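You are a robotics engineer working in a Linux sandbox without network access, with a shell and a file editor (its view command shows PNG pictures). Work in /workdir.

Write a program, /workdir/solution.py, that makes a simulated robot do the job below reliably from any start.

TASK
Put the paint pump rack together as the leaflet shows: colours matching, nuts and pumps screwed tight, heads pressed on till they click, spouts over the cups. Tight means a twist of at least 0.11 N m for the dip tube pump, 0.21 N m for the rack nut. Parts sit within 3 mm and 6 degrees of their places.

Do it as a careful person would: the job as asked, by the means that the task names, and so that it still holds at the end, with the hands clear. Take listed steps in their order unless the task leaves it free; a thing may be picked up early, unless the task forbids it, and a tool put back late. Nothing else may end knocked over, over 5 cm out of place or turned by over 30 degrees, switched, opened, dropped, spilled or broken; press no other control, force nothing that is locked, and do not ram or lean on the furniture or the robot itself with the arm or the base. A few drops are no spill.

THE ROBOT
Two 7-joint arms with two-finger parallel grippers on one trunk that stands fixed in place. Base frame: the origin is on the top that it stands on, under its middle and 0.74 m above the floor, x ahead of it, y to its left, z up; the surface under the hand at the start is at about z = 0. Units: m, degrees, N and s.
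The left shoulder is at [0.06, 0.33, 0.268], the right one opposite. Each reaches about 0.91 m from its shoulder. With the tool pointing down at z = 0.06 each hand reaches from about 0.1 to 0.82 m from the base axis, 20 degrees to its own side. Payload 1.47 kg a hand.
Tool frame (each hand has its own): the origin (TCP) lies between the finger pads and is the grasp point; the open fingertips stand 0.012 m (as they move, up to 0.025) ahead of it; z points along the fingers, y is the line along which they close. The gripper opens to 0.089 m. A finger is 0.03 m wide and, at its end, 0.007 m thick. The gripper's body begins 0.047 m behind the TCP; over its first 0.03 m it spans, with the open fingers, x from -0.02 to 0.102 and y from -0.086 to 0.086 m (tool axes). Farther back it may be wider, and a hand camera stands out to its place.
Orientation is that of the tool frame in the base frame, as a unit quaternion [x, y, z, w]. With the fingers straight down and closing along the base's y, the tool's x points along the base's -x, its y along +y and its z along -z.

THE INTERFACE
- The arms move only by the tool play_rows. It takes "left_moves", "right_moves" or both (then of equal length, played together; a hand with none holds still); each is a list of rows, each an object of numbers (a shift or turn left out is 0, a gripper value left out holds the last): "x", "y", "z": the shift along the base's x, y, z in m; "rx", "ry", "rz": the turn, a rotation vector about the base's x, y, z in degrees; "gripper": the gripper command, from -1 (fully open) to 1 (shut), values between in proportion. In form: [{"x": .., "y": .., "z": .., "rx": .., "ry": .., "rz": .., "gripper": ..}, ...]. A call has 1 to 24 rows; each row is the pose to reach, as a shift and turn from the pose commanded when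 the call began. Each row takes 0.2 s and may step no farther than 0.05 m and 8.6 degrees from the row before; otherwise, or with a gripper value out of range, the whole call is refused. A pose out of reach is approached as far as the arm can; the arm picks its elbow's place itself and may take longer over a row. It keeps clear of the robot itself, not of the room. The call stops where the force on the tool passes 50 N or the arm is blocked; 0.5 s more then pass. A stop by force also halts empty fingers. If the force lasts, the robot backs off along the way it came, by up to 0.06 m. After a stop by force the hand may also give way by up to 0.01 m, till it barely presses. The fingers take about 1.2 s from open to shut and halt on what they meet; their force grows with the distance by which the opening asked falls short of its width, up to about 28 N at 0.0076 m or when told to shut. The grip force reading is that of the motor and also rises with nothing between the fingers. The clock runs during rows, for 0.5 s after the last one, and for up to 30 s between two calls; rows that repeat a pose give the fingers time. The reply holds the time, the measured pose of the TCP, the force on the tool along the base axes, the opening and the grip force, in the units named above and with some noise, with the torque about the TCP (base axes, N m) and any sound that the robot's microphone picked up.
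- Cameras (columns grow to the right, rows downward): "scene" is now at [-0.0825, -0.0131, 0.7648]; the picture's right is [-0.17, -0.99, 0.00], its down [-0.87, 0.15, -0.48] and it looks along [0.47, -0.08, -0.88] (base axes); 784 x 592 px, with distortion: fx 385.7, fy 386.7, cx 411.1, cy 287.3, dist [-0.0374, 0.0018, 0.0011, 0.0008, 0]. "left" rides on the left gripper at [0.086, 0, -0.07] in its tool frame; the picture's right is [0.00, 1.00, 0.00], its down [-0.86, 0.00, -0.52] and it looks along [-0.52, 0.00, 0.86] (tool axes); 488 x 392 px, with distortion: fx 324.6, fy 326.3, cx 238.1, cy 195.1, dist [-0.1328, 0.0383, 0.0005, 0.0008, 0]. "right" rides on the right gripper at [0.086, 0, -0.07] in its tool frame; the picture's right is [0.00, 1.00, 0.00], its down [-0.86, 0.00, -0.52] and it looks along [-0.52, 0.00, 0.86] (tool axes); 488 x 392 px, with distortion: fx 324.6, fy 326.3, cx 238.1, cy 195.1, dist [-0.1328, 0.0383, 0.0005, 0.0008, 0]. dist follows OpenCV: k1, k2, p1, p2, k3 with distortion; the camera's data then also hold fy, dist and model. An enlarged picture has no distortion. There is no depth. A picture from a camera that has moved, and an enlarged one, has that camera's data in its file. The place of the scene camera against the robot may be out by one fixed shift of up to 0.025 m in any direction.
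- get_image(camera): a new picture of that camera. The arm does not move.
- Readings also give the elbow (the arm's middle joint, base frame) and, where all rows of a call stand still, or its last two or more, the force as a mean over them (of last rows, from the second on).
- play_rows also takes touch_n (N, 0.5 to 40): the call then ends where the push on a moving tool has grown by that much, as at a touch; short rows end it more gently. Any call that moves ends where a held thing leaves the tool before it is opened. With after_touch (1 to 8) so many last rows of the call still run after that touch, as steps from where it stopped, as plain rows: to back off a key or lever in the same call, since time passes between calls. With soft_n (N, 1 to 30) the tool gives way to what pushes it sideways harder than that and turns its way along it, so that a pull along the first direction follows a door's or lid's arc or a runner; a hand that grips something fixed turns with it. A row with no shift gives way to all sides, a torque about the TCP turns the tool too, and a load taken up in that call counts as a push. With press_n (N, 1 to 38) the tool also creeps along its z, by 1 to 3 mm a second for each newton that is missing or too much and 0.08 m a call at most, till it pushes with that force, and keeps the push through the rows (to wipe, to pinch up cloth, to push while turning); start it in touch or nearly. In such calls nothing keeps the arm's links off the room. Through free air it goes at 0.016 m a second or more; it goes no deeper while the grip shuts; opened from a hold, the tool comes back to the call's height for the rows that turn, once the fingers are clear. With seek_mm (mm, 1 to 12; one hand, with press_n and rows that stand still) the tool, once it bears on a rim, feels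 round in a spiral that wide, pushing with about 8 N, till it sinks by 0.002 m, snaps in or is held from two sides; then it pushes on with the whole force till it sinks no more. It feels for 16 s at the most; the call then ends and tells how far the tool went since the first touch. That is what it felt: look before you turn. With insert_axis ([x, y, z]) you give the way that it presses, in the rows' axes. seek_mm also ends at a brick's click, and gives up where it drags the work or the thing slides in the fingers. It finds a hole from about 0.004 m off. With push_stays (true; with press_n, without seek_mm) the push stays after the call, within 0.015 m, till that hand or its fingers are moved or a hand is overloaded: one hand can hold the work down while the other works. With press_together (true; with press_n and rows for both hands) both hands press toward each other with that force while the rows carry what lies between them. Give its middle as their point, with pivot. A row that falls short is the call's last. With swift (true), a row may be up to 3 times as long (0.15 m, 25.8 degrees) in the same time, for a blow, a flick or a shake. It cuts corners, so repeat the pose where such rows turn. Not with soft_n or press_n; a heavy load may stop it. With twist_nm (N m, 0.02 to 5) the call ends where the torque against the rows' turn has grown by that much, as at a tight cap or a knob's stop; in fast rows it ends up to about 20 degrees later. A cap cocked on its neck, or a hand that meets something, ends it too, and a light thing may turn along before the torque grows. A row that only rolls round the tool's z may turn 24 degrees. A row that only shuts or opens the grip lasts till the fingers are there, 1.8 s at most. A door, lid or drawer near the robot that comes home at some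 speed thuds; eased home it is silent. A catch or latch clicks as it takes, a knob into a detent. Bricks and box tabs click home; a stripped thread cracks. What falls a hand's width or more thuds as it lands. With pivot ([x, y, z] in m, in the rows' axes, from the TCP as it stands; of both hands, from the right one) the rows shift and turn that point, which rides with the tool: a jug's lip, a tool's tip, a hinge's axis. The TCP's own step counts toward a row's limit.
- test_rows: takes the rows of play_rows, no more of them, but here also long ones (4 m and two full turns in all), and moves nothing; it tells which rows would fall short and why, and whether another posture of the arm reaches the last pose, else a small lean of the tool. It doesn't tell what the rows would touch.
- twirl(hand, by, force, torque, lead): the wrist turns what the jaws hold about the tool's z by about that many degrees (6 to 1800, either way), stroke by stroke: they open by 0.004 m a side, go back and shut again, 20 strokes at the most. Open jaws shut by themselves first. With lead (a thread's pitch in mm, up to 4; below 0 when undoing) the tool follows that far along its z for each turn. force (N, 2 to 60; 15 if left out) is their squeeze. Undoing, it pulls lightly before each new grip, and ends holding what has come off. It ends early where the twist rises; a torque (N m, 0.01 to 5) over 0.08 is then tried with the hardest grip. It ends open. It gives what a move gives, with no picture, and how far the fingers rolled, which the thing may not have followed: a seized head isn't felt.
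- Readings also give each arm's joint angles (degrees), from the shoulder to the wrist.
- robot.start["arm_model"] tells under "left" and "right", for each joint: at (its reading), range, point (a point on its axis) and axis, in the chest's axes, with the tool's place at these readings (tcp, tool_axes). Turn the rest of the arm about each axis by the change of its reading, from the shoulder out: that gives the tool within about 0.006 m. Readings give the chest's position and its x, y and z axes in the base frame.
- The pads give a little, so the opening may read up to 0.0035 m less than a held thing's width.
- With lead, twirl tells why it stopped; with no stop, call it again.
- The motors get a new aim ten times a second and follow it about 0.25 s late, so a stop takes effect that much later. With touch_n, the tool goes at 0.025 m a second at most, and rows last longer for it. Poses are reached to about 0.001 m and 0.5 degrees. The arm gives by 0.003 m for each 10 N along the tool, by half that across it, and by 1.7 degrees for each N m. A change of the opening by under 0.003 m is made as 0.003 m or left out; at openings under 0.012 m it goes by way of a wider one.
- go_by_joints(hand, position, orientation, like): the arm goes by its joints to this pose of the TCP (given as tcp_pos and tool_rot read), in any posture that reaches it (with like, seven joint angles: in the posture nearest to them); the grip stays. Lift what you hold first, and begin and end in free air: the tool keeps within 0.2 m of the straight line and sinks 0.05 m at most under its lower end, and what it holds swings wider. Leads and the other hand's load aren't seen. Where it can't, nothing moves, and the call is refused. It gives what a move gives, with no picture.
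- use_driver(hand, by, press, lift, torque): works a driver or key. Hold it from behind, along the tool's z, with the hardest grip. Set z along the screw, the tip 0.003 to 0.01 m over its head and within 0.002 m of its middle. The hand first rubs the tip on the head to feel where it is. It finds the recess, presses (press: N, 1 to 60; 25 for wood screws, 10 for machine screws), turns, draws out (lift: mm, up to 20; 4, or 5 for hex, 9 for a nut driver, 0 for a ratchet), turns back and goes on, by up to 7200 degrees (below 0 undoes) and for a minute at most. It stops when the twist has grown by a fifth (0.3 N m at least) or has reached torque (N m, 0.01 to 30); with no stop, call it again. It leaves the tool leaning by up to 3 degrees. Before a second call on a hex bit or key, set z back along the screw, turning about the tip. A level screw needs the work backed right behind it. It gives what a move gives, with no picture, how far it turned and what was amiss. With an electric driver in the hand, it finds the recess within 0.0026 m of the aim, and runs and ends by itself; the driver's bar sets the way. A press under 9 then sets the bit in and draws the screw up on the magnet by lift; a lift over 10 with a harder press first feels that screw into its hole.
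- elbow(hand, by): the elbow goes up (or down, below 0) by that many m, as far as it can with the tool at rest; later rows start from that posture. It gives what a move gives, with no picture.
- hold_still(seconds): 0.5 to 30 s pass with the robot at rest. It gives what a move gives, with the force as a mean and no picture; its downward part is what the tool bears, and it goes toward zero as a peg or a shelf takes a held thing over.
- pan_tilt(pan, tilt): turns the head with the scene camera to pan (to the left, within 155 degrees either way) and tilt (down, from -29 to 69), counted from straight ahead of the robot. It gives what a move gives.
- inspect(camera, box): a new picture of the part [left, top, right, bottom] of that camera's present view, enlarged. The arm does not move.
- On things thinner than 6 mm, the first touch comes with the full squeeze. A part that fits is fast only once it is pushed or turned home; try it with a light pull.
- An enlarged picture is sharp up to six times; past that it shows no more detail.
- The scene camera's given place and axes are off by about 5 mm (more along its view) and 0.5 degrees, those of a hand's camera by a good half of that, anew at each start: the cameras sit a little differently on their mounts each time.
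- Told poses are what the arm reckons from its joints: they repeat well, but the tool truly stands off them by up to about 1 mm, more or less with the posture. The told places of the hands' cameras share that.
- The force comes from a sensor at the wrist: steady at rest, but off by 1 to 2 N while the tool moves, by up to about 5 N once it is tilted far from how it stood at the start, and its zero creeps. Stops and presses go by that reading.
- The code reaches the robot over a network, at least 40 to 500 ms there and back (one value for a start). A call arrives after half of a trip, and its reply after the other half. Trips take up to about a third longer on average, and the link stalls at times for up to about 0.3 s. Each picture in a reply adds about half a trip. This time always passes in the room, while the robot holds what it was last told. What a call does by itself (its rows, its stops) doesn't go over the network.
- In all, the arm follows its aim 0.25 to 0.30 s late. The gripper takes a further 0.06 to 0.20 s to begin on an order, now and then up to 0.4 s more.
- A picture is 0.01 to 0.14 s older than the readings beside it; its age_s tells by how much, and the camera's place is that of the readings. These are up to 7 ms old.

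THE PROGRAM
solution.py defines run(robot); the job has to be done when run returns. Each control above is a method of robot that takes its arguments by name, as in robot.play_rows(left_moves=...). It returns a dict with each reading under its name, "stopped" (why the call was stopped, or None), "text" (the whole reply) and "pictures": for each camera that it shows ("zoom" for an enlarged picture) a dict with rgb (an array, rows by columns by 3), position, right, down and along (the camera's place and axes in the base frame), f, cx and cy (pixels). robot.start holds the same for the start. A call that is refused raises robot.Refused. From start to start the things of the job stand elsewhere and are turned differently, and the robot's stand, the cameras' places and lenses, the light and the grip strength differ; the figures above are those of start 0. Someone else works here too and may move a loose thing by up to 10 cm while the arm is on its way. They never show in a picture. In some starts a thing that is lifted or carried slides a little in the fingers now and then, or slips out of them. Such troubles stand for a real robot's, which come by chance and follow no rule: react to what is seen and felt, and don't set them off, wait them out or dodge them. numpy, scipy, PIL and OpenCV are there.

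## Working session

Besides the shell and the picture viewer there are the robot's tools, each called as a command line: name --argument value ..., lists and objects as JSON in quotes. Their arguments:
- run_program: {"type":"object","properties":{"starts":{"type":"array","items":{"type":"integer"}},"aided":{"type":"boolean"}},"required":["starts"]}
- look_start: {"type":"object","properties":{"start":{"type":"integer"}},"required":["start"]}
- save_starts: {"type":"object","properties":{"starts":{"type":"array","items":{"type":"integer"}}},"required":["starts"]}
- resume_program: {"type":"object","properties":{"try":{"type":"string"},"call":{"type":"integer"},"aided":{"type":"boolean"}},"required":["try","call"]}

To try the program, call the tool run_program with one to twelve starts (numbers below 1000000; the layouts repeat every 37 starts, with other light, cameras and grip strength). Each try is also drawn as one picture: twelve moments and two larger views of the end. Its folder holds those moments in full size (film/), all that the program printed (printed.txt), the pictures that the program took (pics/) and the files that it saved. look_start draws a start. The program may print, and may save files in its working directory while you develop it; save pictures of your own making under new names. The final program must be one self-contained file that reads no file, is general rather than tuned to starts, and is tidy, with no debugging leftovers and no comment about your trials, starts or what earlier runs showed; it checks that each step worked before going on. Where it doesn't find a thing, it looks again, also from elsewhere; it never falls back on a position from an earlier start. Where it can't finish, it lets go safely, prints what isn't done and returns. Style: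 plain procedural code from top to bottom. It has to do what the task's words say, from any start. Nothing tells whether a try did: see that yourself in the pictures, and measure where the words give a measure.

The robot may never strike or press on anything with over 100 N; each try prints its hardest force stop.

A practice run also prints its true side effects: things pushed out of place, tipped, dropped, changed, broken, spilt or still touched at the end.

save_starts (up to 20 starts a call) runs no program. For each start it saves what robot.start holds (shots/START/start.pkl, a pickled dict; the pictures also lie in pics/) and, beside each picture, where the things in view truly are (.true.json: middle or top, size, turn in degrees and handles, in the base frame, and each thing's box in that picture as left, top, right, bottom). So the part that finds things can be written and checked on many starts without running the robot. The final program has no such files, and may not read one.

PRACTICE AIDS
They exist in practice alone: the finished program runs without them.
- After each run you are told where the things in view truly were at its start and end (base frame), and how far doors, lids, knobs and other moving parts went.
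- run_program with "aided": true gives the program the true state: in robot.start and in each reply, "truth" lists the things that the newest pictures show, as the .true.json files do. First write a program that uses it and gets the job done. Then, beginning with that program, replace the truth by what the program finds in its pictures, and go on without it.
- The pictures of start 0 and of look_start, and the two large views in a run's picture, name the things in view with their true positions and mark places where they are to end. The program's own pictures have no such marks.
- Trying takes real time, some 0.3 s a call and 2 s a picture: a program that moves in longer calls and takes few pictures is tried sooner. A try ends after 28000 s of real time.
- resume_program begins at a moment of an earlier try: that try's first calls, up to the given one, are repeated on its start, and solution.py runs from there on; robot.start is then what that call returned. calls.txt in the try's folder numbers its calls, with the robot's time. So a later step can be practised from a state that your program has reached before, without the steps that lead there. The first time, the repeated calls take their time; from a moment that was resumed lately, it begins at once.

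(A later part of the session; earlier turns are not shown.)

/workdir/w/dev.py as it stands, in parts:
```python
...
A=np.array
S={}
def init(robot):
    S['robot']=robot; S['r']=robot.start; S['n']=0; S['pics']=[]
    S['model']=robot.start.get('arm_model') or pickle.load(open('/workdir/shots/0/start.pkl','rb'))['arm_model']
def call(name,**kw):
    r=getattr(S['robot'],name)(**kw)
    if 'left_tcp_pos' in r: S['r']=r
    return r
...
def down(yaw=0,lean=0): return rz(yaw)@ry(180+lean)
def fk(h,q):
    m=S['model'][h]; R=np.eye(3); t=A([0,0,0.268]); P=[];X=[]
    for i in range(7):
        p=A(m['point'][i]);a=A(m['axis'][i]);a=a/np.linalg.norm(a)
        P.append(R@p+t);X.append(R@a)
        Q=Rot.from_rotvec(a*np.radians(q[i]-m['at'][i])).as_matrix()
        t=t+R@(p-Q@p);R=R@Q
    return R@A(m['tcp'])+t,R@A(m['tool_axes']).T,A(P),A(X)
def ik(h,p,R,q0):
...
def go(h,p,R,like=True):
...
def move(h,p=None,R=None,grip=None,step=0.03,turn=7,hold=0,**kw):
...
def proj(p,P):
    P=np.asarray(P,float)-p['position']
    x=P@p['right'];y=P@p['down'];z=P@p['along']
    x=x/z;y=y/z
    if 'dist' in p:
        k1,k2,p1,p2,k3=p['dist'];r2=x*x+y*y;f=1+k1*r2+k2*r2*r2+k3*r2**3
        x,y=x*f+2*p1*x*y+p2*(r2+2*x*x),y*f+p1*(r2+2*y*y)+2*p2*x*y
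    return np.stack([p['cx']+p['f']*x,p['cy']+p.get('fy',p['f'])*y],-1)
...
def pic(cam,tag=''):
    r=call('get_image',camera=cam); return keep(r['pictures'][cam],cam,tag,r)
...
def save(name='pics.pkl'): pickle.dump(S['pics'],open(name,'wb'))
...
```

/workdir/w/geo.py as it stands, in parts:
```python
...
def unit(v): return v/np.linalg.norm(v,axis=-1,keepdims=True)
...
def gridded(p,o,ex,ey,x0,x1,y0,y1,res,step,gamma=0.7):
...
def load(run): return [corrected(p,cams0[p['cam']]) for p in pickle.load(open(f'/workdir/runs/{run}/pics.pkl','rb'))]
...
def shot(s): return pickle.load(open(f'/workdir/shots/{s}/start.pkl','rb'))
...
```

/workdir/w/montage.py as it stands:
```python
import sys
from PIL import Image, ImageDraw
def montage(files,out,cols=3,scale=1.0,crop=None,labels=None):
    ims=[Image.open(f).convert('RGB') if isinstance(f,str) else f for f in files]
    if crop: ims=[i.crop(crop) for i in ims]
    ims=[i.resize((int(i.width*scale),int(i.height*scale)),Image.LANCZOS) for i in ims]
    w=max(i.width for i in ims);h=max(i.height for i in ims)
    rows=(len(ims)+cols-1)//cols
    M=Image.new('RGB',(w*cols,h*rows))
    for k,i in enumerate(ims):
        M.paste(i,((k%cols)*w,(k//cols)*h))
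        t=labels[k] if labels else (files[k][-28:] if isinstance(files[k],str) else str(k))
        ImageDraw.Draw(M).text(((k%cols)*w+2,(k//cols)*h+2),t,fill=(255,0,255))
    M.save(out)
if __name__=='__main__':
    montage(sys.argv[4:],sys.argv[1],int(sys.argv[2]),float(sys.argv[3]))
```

```bash
cd /workdir/w; cat > t3.py <<'E'
from geo import *
S['model']=shot(0)['arm_model']
def balls(h,q):
    t,R,P,X=fk(h,q)
    s=1 if h=='right' else -1
    up=unit(P[2]-P[1]);fa=-X[4]*s*np.sign((-X[4]*s)@(P[4]-P[3]))
    B=[]
    def cap(a,b,r,n): B.extend((a+(b-a)*k,r) for k in np.linspace(0,1,n))
    cap(P[0]-[0,0,.25],P[0]-[0,0,.1],.05,4)
    cap(P[0]-[0,0,.07]+X[1]*.03,P[1]+X[1]*.075,.05,2)
    cap(P[1],P[1]+up*.2,.052,4)
    cap(P[1]+up*.24-X[3]*.03,P[3]-X[3]*.065,.048,2)
    k=P[4]-fa*.3425
    cap(P[3],k+fa*.05,.048,2)
    cap(k+fa*.1,k+fa*.19,.042,2)
    cap(k+fa*.25+X[5]*.05,P[4]+X[5]*.06,.04,3)
    cap(P[4],P[6]-R[:,2]*.097,.042,2)
    cap(P[6]-R[:,2]*.05,P[6],.042,2)
    return B
def over(p,st,sc=1):
    I=cv2.resize(p['rgb'],None,fx=sc,fy=sc)
    B=balls('left',st['left_joint angles'])+balls('right',st['right_joint angles'])
    B+=[(A([0,0,z]),.048) for z in(.02,.06)]+[(A([x,0,.105]),.035) for x in(.04,0,-.04,-.08)]+[(A([0,0,.13])+k*A([-.17,0,.6]),.025) for k in np.linspace(0,.9,10)]
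    for c,r in B:
        d=(c-p['position'])@p['along']
        if d<.08: continue
        ray=unit(c-p['position']);u=unit(np.cross(ray,[0,0,1]));v=np.cross(ray,u);t=np.linspace(0,6.3,30)[:,None]
        uv=proj(p,c+r*(np.cos(t)*u+np.sin(t)*v))*sc
        if np.abs(uv).max()<1500: cv2.polylines(I,[uv.astype(np.int32)],True,(255,0,0),1)
    return Image.fromarray(I)
P=load('005_start0')
ims=[over(shot(s)['pictures']['scene'],shot(s)) for s in(12,0)]
def rd(f):
    p=json.load(open(f+'.json'));p={k:(A(v) if isinstance(v,list) else v) for k,v in p.items()};p['rgb']=A(Image.open(f+'.png').convert('RGB'));return p
st={'left_joint angles':[29.8, -46.3, -28.2, 165.5, 78.3, 71.1, -122.5],'right_joint angles':[46.0, -55.1, -40.5, 166.2, 71.0, 57.3, -119.0]}
ims+=[over(P[23],P[23]['state'],1.5),over(rd('../runs/004_start0/pics/019_scene'),st)]
montage(ims,'m.png',2)
E
python3 t3.py
```

```text
(no output)
```

View /workdir/w/m.png

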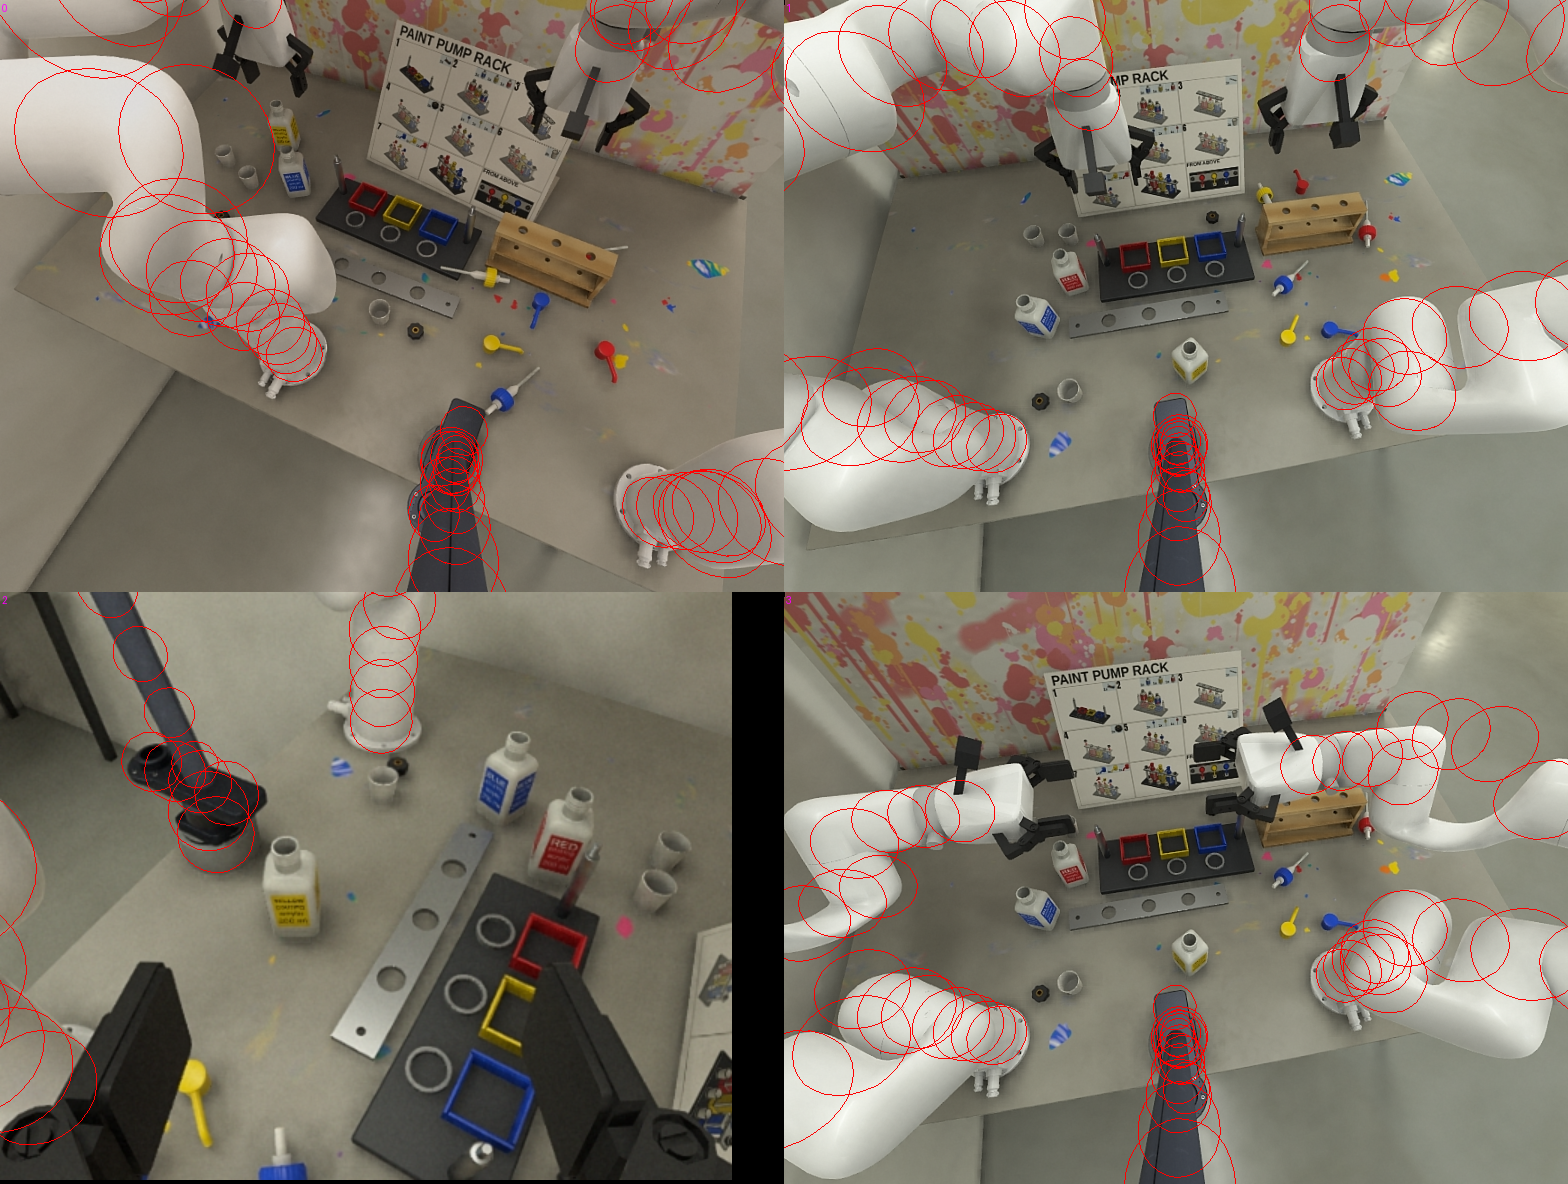

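```bash
cd /workdir; cat > solution.py <<'E'
import sys; sys.path.insert(0,'/workdir/w')
from dev import *
def goq(h,q):
    t,R,_,_=fk(h,q)
    try:
        r=call('go_by_joints',hand=h,position=list(map(float,t)),orientation=list(map(float,Rot.from_matrix(R).as_quat())),like=q)
        print(r[h+'_joint angles'])
    except S['robot'].Refused as e: print(e)
def run(robot):
    init(robot)
    L,H='left','right'
    go(L,[0.3,0.42,0.5],down(-105,-59))
    goq(H,[-15,0,0,90,0,90,0]);pic(L,'side')
    goq(H,[75,-30,0,150,0,45,0]);pic(L,'front')
    goq(H,[75,-15,0,30,0,140,0]);pic(L,'front')
    goq(H,[-15,0,0,90,0,90,0])
    goq(H,[-105,0,0,110,0,70,0]);pic(L,'back')
    goq(H,[-15,0,0,90,0,90,0])
    go(H,[0.3,-0.42,0.5],down(105,-59))
    goq(L,[-15,0,0,90,0,90,0]);pic(H,'side')
    goq(L,[75,-15,0,30,0,140,0]);pic(H,'front')
    save()
E
```

```text
(no output)
```

run_program --starts '[12]'

```text
start 12: the program ran to its end; ended at 29 s after 16 calls; force stops 0; side effects: none; picture: runs/009_start12/film.png
truly, at the start (base frame, m): pump rack base middle [0.397, 0.266, 0.066], turned -93.0 degrees; drip cup middle [0.38, 0.634, 0.02], turned -173.0 degrees; square bottle middle [0.525, 0.62, 0.061], turned 109.0 degrees; drip cup middle [0.416, 0.725, 0.02], turned 123.0 degrees; square bottle middle [0.411, 0.523, 0.061], turned 32.0 degrees; drip cup middle [0.19, 0.211, 0.02], turned 77.0 degrees; neck plate middle [0.264, 0.25, 0.004], turned -90.0 degrees; dip tube pump middle [0.494, -0.142, 0.019], turned -58.0 degrees; pump head middle [0.266, -0.212, 0.014], turned -60.0 degrees; dip tube pump middle [0.342, 0.073, 0.019], turned -168.0 degrees; pump head middle [0.218, -0.026, 0.014], turned 9.0 degrees; dip tube pump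 middle [0.151, -0.067, 0.015], turned -108.0 degrees; pump head middle [0.314, -0.065, 0.014], turned -90.0 degrees; rack nut middle [0.266, 0.632, 0.01], turned 105.0 degrees; rack nut middle [0.185, 0.136, 0.01], turned -63.0 degrees; drying stand middle [0.413, -0.05, 0.054], turned -93.0 degrees
truly, at the end (base frame, m): pump rack base middle [0.397, 0.266, 0.066], turned -93.0 degrees; square bottle middle [0.148, 0.483, 0.061], turned -171.0 degrees; drip cup middle [0.38, 0.634, 0.02], turned -173.0 degrees; square bottle middle [0.525, 0.62, 0.061], turned 109.0 degrees; drip cup middle [0.416, 0.725, 0.02], turned 123.0 degrees; square bottle middle [0.411, 0.523, 0.061], turned 32.0 degrees; drip cup middle [0.19, 0.211, 0.02], turned 77.0 degrees; neck plate middle [0.264, 0.25, 0.004], turned -90.0 degrees; dip tube pump middle [0.494, -0.142, 0.019], turned -58.0 degrees; pump head middle [0.266, -0.212, 0.014], turned -60.0 degrees; dip tube pump middle [0.342, 0.073, 0.019], turned -168.0 degrees; pump head middle [0.218, -0.026, 0.014], turned 9.0 degrees; dip tube pump middle [0.151, -0.067, 0.015], turned -108.0 degrees; pump head middle [0.314, -0.065, 0.014], turned -90.0 degrees; rack nut middle [0.266, 0.632, 0.01], turned 105.0 degrees; rack nut middle [0.185, 0.136, 0.01], turned -63.0 degrees
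go left [0.3  0.42 0.5 ] 3.0 [0.3002, 0.4203, 0.5007] [-42.8, -3.7, -7.2, 88.6, 38.9, 145.1, 47.4] [-50.  -4.  -0.  89.  39. 145.  47.] None 
[4.0, -0.1, -19.1, 90.1, 0.1, 89.9, -0.1]
[73.5, -30.0, 1.5, 150.0, 1.2, 45.0, -0.8]
[69.5, -15.7, 0.2, 31.3, 3.7, 139.3, -2.1]
[-5.5, 0.1, -9.5, 90.0, 0.0, 90.0, -0.1]
[-50.8, -0.1, -54.3, 110.0, 0.0, 69.9, -0.1]
[-5.8, 0.0, -9.1, 90.0, 0.1, 89.9, -0.2]
go right [ 0.3  -0.42  0.5 ] 23.2 [0.2995, -0.4201, 0.4998] [-47.7, -4.0, -2.6, 88.8, 38.7, 145.1, 47.0] [-50.  -4.  -0.  89.  39. 145.  47.] None 
[-24.4, 0.0, 9.4, 90.1, 0.0, 90.0, 0.0]
[70.9, -14.7, 0.5, 29.3, 2.5, 140.3, -1.3]
```

```bash
cd /workdir/w; cat > t4.py <<'E'
from geo import *
S['model']=shot(0)['arm_model']
P=pickle.load(open('/workdir/runs/009_start12/pics.pkl','rb'));ims=[]
for p in P:
    h='right' if p['cam']=='left' else 'left'
    t,R,J,X=fk(h,p['state'][h+'_joint angles'])
    o=A([0.06,J[0][1],0]);f=np.cross(X[1],[0,0,1])
    if p['tag']=='side': I=gridded(p,o,f,[0,0,-1],-.15,.55,-.85,0,.0014,.05,1.5)
    else: I=gridded(p,o,X[1],[0,0,-1],-.25,.25,-1,0,.0014,.05,1.5)
    ims.append(I);print(p['tag'],h,np.round((J-o)@np.c_[f,[0,0,1]],3).tolist())
W=Image.new('RGB',(sum(i.width for i in ims),720));x=0
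for i in ims: W.paste(i,(x,0));x+=i.width
W.save('m.png')
E
python3 t4.py
```

```text
side right [[0.0, 0.268], [0.0, 0.268], [-0.0, 0.561], [0.049, 0.561], [0.373, 0.639], [0.373, 0.639], [0.445, 0.542]]
front right [[0.0, 0.268], [0.0, 0.268], [-0.147, 0.522], [-0.101, 0.548], [0.234, 0.444], [0.234, 0.444], [0.333, 0.37]]
front right [[0.0, 0.268], [0.0, 0.268], [-0.079, 0.55], [-0.029, 0.564], [-0.011, 0.915], [-0.011, 0.915], [0.098, 0.859]]
back right [[0.0, 0.268], [0.0, 0.268], [-0.0, 0.561], [0.03, 0.561], [0.234, 0.517], [0.234, 0.517], [0.278, 0.42]]
side left [[0.0, 0.268], [0.0, 0.268], [0.0, 0.561], [0.052, 0.561], [0.39, 0.638], [0.39, 0.638], [0.465, 0.541]]
front left [[0.0, 0.268], [0.0, 0.268], [-0.074, 0.551], [-0.024, 0.565], [-0.012, 0.916], [-0.012, 0.916], [0.098, 0.86]]
```

View /workdir/w/m.png

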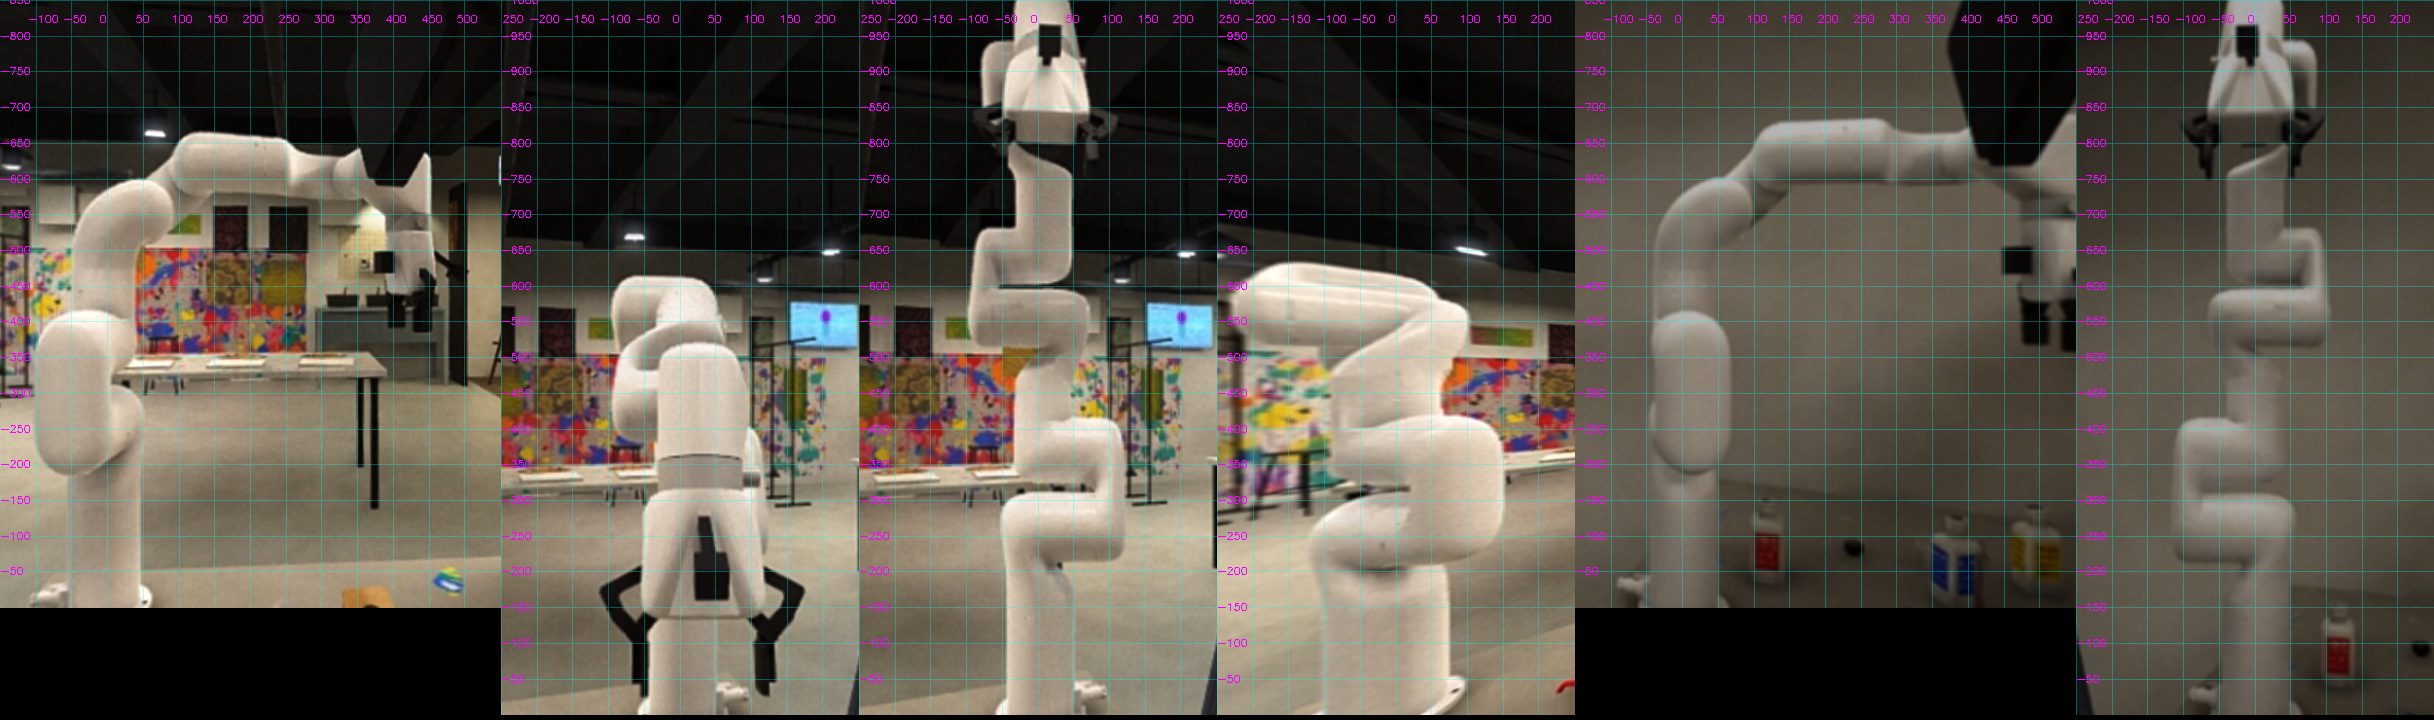

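```bash
mkdir -p /workdir/src; cd /workdir/src; cat > 10_head.py <<'E'
"""Puts the paint pump rack together: bottles, neck plate, nuts, pumps, cups, heads.

Poses are 4 x 4 matrices in the base frame, lengths are in metres and angles in degrees.
Every thing is found by laying its outline over pictures, and every move is checked against
a model of the things, the room and the robot before it is made.
"""
import itertools

import cv2
import numpy as np
from scipy.spatial.transform import Rotation

X, Y, Z = np.eye(3)
HANDS = ("left", "right")
OTHER = {"left": "right", "right": "left"}
MIRROR = {"left": -1, "right": 1}
COLOURS = ("red", "yellow", "blue")
FULL_OPEN = 0.0888

ROBOT = {}   # the link to the robot, its last reading, arm models and camera corrections
THINGS = {}  # name -> kind, colour and pose of every thing that has been found
HELD = {}    # hand -> name of the thing that it holds, and that thing's pose in the tool frame


class Trouble(Exception):
    """A step did not go as planned."""


# ---------------------------------------------------------------- geometry

def unit(v):
    return v / np.maximum(np.linalg.norm(v, axis=-1, keepdims=True), 1e-12)


def dot(a, b):
    return (a * b).sum(-1)


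def shift(x=0.0, y=0.0, z=0.0):
    x, y, z = np.broadcast_arrays(x, y, z)
    pose = np.tile(np.eye(4), x.shape + (1, 1))
    pose[..., :3, 3] = np.stack([x, y, z], -1)
    return pose


def turn(axis, degrees):
    angle = np.radians(np.asarray(degrees, float))[..., None, None]
    k = np.cross(np.eye(3), axis)
    pose = np.tile(np.eye(4), angle.shape[:-2] + (1, 1))
    pose[..., :3, :3] += np.sin(angle) * k + (1 - np.cos(angle)) * (k @ k)
    return pose


def place_of(pose):
    return pose[..., :3, 3]


def moved(pose, by):
    by = np.asarray(by, float)
    return shift(by[..., 0], by[..., 1], by[..., 2]) @ pose


def rotated(pose, vectors):
    return vectors @ np.swapaxes(pose[..., :3, :3], -1, -2)


def carried(pose, points):
    return rotated(pose, points) + pose[..., None, :3, 3]


def twisted(pose, by, rotation_vector):
    """The pose shifted, and turned about its own origin; both are given in base axes."""
    result = moved(pose, by)
    result[:3, :3] = Rotation.from_rotvec(rotation_vector).as_matrix() @ pose[:3, :3]
    return result


def difference(target, pose):
    """The shift, and the turn as a rotation vector in degrees, that lead to the target."""
    spin = Rotation.from_matrix(target[:3, :3] @ pose[:3, :3].T).as_rotvec(degrees=True)
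    return place_of(target) - place_of(pose), spin


def distance(a, b):
    return np.linalg.norm(place_of(a) - place_of(b), axis=-1)


def angle_between(a, b):
    return np.degrees(np.arccos(np.clip(dot(unit(a), unit(b)), -1, 1)))


def heading(vector):
    return np.degrees(np.arctan2(vector[..., 1], vector[..., 0]))


def combinations(*values):
    """All combinations of the values, as one flat array for each argument."""
    return [grid.ravel() for grid in np.meshgrid(*values, indexing="ij")]


E
cat > 20_shapes.py <<'E'
# ---------------------------------------------------------------- shapes
# A solid is a pose, half sizes and the radius by which its edges along z are rounded.

def block(x, y, z, rounding=0.0):
    low, high = np.sort([x, y, z]).T
    return shift(*(low + high) / 2), (high - low) / 2, rounding


def rod(radius, z, x=0.0, y=0.0):
    return block((x - radius, x + radius), (y - radius, y + radius), z, radius)


def placed(pose, solids):
    return [(pose @ at, half, rounding) for at, half, rounding in solids]


def both(half):
    return -half, half


# The rack's origin lies on the table under its middle pocket, with the cup rings toward -x.
POCKET_Y = {"red": 0.085, "yellow": 0.0, "blue": -0.085}
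POST_Y = (0.15, -0.15)
RING_X = -0.058
BASE_TOP, POCKET_FLOOR, POCKET_TOP, RING_TOP = 0.014, 0.017, 0.034, 0.021
POST_TOP, PLATE_TOP, STUD_TOP = 0.114, 0.122, 0.131
BOTTLE_HEIGHT = 0.122
NECK_TOP = POCKET_FLOOR + BOTTLE_HEIGHT
TUBE_LENGTH = 0.092
LEAFLET_LEAN = 30.0

# Things stand on their origin. A pump's origin is the middle of its collar's lower rim,
# a head's spout points along x, and the leaflet's origin is the middle of its lower edge.
SOLIDS = {
    "rack": [block((-0.090, 0.042), both(0.17), (0, BASE_TOP))]
    + [block(both(0.031), (y - 0.031, y + 0.031), (0, POCKET_TOP)) for y in POCKET_Y.values()]
    + [rod(0.021, (0, RING_TOP), RING_X, y) for y in POCKET_Y.values()]
    + [rod(0.008, (0, POST_TOP), 0, y) for y in POST_Y]
    + [rod(0.004, (POST_TOP, STUD_TOP), 0, y) for y in POST_Y],
    "bottle": [block(both(0.026), both(0.026), (0, 0.094), 0.005),
               rod(0.0135, (0.094, BOTTLE_HEIGHT))],
    "plate": [block(both(0.0235), both(0.168), (0, 0.008))],
    "nut": [rod(0.0155, (0, 0.020))],
    "pump": [rod(0.019, (0, 0.02)), rod(0.007, (0.02, 0.028)), rod(0.004, (0.028, 0.048)),
             rod(0.008, (-0.03, 0)), rod(0.003, (-TUBE_LENGTH, -0.03))],
    "cup": [rod(0.018, (0, 0.02)), rod(0.020, (0.02, 0.04))],
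    "head": [rod(0.015, (0, 0.027)), block((0.012, 0.061), both(0.004), (0.008, 0.026))],
    "stand": [block(both(0.04), both(0.11), (0, 0.008)),
              block(both(0.025), both(0.105), (0.099, 0.107)),
              block(both(0.025), both(0.105), (0.045, 0.053)),
              block(both(0.025), (0.097, 0.105), (0, 0.107)),
              block(both(0.025), (-0.105, -0.097), (0, 0.107))],
    "leaflet": placed(turn(Y, LEAFLET_LEAN), [block((0, 0.08), both(0.21), (0, 0.306))]),
}
MAST = [rod(0.048, (0, 0.09)), block((-0.11, 0.075), both(0.036), (0.085, 0.125))] + placed(
    shift(z=0.11) @ turn(Y, -15.5), [rod(0.024, (0, 0.62))]) + [
    block((-0.2, -0.03), both(0.08), (0.68, 0.85))]
TABLE = [block(both(2.0), both(2.0), (-0.5, 0))]


def balls_in(solid, radius):
    """Balls (x, y, z, radius) that line a solid from within."""
    at, half, rounding = solid
    radius = min(radius, half.min())
    inner = half - radius
    counts = np.ceil(2 * inner / max(1.3 * radius, 0.0075) - 1e-6).astype(int) + 1
    points = np.stack(combinations(*map(np.linspace, -inner, inner, counts)), -1)
    points = points[(np.abs(points) >= inner - 1e-9).any(1)]
    if rounding > radius:
        core = np.clip(points[:, :2], rounding - half[:2], half[:2] - rounding)
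        out = points[:, :2] - core
        length = np.linalg.norm(out, axis=1, keepdims=True)
        points[:, :2] = core + unit(out) * np.minimum(length, rounding - radius)
    return np.c_[carried(at, points), np.full(len(points), radius)]


def ball_row(start, end, radius, count):
    points = np.moveaxis(np.linspace(start, end, count), 0, -2)
    return np.concatenate([points, np.full(points.shape[:-1] + (1,), radius)], -1)


def balls_at(pose, balls):
    points = carried(pose, balls[:, :3])
    return np.concatenate([points, np.broadcast_to(balls[:, 3:], points.shape[:-1] + (1,))], -1)


def thing_balls(kind):
    return np.concatenate([balls_in(solid, 0.012) for solid in SOLIDS[kind]])


def fingertip(opening):
    """How far the fingertips stand ahead of the TCP; they swing on links."""
    return np.sqrt(0.055 ** 2 - (opening / 2 - 0.0089) ** 2) - 0.030


def hand_balls(opening):
    """The gripper and its camera, in the tool frame."""
    y, tip = opening / 2, fingertip(opening)
    knuckle = (0, y + 0.044, tip - 0.067)
    finger = np.concatenate([
        balls_in(block(both(0.015), (y, y + 0.007), (tip - 0.037, tip)), 0.0005),
        balls_in(block(both(0.009), (y + 0.007, y + 0.014), (tip - 0.040, tip - 0.009)), 0.003),
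        balls_in(block(both(0.016), (y + 0.001, y + 0.018), (tip - 0.050, tip - 0.034)), 0.008),
        ball_row((0, y + 0.014, tip - 0.042), knuckle, 0.008, 5),
        ball_row(knuckle, (0, 0.045, -0.078), 0.008, 4)])
    return np.concatenate([
        finger, finger * (1, -1, 1, 1),
        balls_in(block((-0.024, 0.031), both(0.053), (-0.085, -0.046)), 0.014),
        balls_in(block(both(0.038), both(0.05), (-0.165, -0.075)), 0.028),
        balls_in(block((-0.058, -0.028), both(0.017), (-0.122, -0.078)), 0.011),
        balls_in(block((0.072, 0.108), both(0.017), (-0.098, -0.061)), 0.012),
        ball_row((0.04, 0, -0.117), (0.072, 0, -0.094), 0.008, 4),
        [(0, 0.042, -0.16, 0.012)]])


E
cat > 30_arm.py <<'E'
# ---------------------------------------------------------------- kinematics and clearance

def forward(hand, joints):
    """Tool poses, and points on and directions of the joint axes, for rows of joint angles."""
    model = ROBOT["arms"][hand]
    frame = np.tile(ROBOT["chest"], joints.shape[:-1] + (1, 1))
    points, axes = [], []
    for i in range(7):
        point, axis = np.array(model["point"][i]), unit(np.array(model["axis"][i]))
        points.append(frame[..., :3, :3] @ point + place_of(frame))
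        axes.append(frame[..., :3, :3] @ axis)
        step = turn(axis, joints[..., i] - model["at"][i])
        step[..., :3, 3] = point - step[..., :3, :3] @ point
        frame = frame @ step
    tool = shift(*model["tcp"])
    tool[:3, :3] = Rotation.from_matrix(np.transpose(model["tool_axes"])).as_matrix()
    return frame @ tool, np.stack(points, -2), np.stack(axes, -2)


def joint_room(hand, joints):
    low, high = np.transpose(ROBOT["arms"][hand]["range"])
    return np.minimum(joints - low, high - joints)


def inverse(hand, poses, joints, rounds, relax=0.0):
    """Joint angles near the given ones that reach the poses, and whether they do reach them.
    With relax, the spare freedom is used to bring the elbow upright."""
    low, high = np.transpose(ROBOT["arms"][hand]["range"])
    for i in range(rounds + 1):
        tool, points, axes = forward(hand, joints)
        spin = Rotation.from_matrix(poses[:, :3, :3] @ np.swapaxes(tool[:, :3, :3], 1, 2))
        error = np.c_[place_of(poses) - place_of(tool), 0.3 * spin.as_rotvec()]
        if i == rounds:
            return joints, np.linalg.norm(error, axis=1) < 0.001
        lever = np.cross(axes, place_of(tool)[:, None] - points)
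        slopes = np.concatenate([lever, 0.3 * axes], 2)
        jacobian = np.swapaxes(slopes, 1, 2)
        wish = -np.radians(joints) * (0, 0, 1, 0, 0.2, 0, 0) * relax * (i < rounds - 6)
        rest = error[..., None] - jacobian @ wish[..., None]
        step = slopes @ np.linalg.solve(jacobian @ slopes + 2e-4 * np.eye(6), rest)
        step = np.degrees(step[..., 0] + wish)
        step /= np.maximum(1, np.abs(step).max(1, keepdims=True) / 30)
        joints = np.clip(joints + step, low + 4, high - 4)


def foot_of(hand):
    return carried(ROBOT["chest"], np.array(ROBOT["arms"][hand]["point"][:1]))[0] * (1, 1, 0)


def arm_balls(hand, joints):
    """The arm's links as two sets of balls: shoulder and upper arm, and all beyond."""
    tool, points, axes = forward(hand, joints)
    shoulder, elbow, wrist, flange = (points[..., i, :] for i in (1, 3, 4, 6))
    side2, side4, side6 = (MIRROR[hand] * axes[..., i, :] for i in (1, 3, 5))
    up = unit(points[..., 2, :] - shoulder)
    ahead = axes[..., 4, :] * np.sign(dot(axes[..., 4, :], wrist - elbow))[..., None]
    bend = flange - 0.097 * tool[..., :3, 2]
    upper = [ball_row(shoulder - 0.01 * side2, shoulder + 0.08 * side2, 0.05, 3),
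             ball_row(shoulder + 0.08 * side2 + 0.05 * up,
                      shoulder + 0.075 * side2 + 0.1 * up, 0.05, 2),
             ball_row(shoulder + 0.1 * up, shoulder + 0.24 * up, 0.046, 4)]
    lower = [ball_row(elbow + 0.025 * side4, elbow - 0.055 * side4, 0.046, 3),
             ball_row(wrist - 0.26 * ahead - 0.055 * side4, wrist - 0.26 * ahead, 0.044, 2),
             ball_row(wrist - 0.21 * ahead, wrist - 0.13 * ahead, 0.044, 3),
             ball_row(wrist - 0.1 * ahead - 0.04 * side6, wrist - 0.05 * side6, 0.04, 4),
             ball_row(wrist, bend, 0.043, 3), ball_row(bend, flange, 0.041, 4)]
    return np.concatenate(upper, -2), np.concatenate(lower, -2)


def solids_gap(balls, solids, enough=0.05):
    """The least gap between each set of balls and the solids, counted up to enough."""
    flat = balls.reshape(-1, 4).astype(np.float32)
    gaps = np.full(len(flat), enough, np.float32)
    reach = enough + flat[:, 3].max()
    low, high = flat[:, :3].min(0) - reach, flat[:, :3].max(0) + reach
    for at, half, rounding in solids:
        extent = np.abs(at[:3, :3]) @ half
        if (place_of(at) - extent > high).any() or (place_of(at) + extent < low).any():
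            continue
        frame = np.linalg.inv(at).astype(np.float32)
        x, y, z = np.abs(frame[:3, :3] @ flat[:, :3].T + frame[:3, 3:]) - np.float32(half)[:, None]
        near = np.flatnonzero(np.maximum(np.maximum(x, y), z) < reach)
        x, y, z = x[near] + rounding, y[near] + rounding, z[near]
        out = np.hypot(np.maximum(x, 0), np.maximum(y, 0)) + np.minimum(np.maximum(x, y), 0)
        out -= rounding
        gap = np.hypot(np.maximum(out, 0), np.maximum(z, 0)) + np.minimum(np.maximum(out, z), 0)
        gaps[near] = np.minimum(gaps[near], gap - flat[near, 3])
    return gaps.reshape(balls.shape[:-1]).min(-1)


def balls_gap(a, b):
    squares = (dot(a[..., :3], a[..., :3])[..., :, None] + dot(b[..., :3], b[..., :3])[..., None, :]
               - 2 * a[..., :3] @ np.swapaxes(b[..., :3], -1, -2))
    gaps = np.sqrt(np.maximum(squares, 0)) - a[..., :, None, 3] - b[..., None, :, 3]
    return gaps.min((-1, -2))


def thing_solids(without=()):
    held = [name for name, _ in HELD.values()]
    return [solid for name, thing in THINGS.items() if name not in (*without, *held)
            for solid in placed(thing["pose"], SOLIDS[thing["kind"]])]


def robot_solids():
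    """The parts of the robot that never move."""
    feet = [foot_of(hand) for hand in HANDS]
    return MAST + [solid for x, y, _ in feet for solid in (
        rod(0.064, (0, 0.012), x, y), rod(0.049, (0, 0.32), x, y),
        block((x - 0.11, x), (y - 0.03, y + 0.03), (0, 0.06)))]


def room_solids():
    """The board behind the work and the wall on its left, as near as they may be."""
    x, y = place_of(THINGS["rack"]["pose"])[:2] if "rack" in THINGS else (0.36, 0.4)
    wall = max(y + 0.69, foot_of("left")[1] + 0.16)
    return [block((x + 0.36, 2), both(2.0), (0, 2)), block(both(2.0), (wall, 2), (0, 2))]


def obstacles(without=()):
    return thing_solids(without) + robot_solids() + room_solids()


def tool_balls(hand):
    """The gripper as it is now and what it holds, in the tool frame."""
    balls = hand_balls(opening_of(hand))
    if hand in HELD:
        name, hold = HELD[hand]
        balls = np.r_[balls, balls_at(hold, thing_balls(THINGS[name]["kind"]))]
    return balls


def robot_balls(hand, joints):
    return np.concatenate([*arm_balls(hand, joints),
                           balls_at(forward(hand, joints)[0], tool_balls(hand))], -2)


def arm_gap(hand, joints, solids):
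    """The gap from the arm's links to the solids, and from its upper part to its own hand."""
    upper, lower = arm_balls(hand, joints)
    gripper = balls_at(forward(hand, joints)[0], hand_balls(0.05)[::3])
    return np.minimum.reduce([
        solids_gap(lower, solids + TABLE), solids_gap(upper, room_solids() + MAST),
        balls_gap(upper, np.concatenate([lower[..., -7:, :], gripper], -2))])


def postures(hand, paths, solids):
    """For each path of tool poses: the best joint angles along it, and their cost.
    The cost is infinite where the arm cannot follow the path."""
    count, length = paths.shape[:2]
    azimuth = -MIRROR[hand] * -heading(place_of(paths[:, 0]) - foot_of(hand))
    starts = np.array([(0, 0, 0, 115, roll, bend, spin) for spin in (-120, 0, 120)
                       for roll, bend in ((0, 60), (80, 60), (-80, 60), (0, -30))], float)
    if (paths[:, 0, 2, 2] < -0.9).all():
        starts = starts[::4]
    joints = np.tile(starts, (count, 1))
    joints[:, 0] = np.repeat(azimuth, len(starts))
    paths = np.repeat(paths, len(starts), 0)
    joints, reached = inverse(hand, paths[:, 0], joints, 28, relax=0.4)
    rows, steps = np.flatnonzero(reached), [joints[reached]]
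    costs, found = np.full(len(paths), np.inf), np.zeros((len(paths), length, 7))
    if len(rows):
        fine = np.ones(len(rows), bool)
        for i in range(1, length):
            joints, reached = inverse(hand, paths[rows, i], steps[-1], 5)
            fine &= reached & (np.abs(joints - steps[-1]).max(1) < 45)
            steps.append(joints)
        joints = np.stack(steps, 1)
        gap = arm_gap(hand, joints, solids).min(1)
        room = joint_room(hand, joints).min(1)
        room[:, 3] = np.minimum(room[:, 3] + 8, joints[..., 3].min(1) - 20)
        cost = (np.abs(joints[:, 0]) @ (0, 0.003, 0.01, 0, 0.004, 0, 0.001)
                + np.maximum(1 - room / 25, 0).max(1) * 2 + np.maximum(1 - gap / 0.035, 0) * 3)
        costs[rows] = np.where(fine & (gap > 0.006), cost, np.inf)
        found[rows] = joints
    best = costs.reshape(count, -1).argmin(1) + np.arange(count) * len(starts)
    return found[best], costs[best]


E
sed -i 's/azimuth = -MIRROR\[hand\] \* -heading/azimuth = MIRROR[hand] * heading/' 30_arm.py
```

```text
(no output)
```

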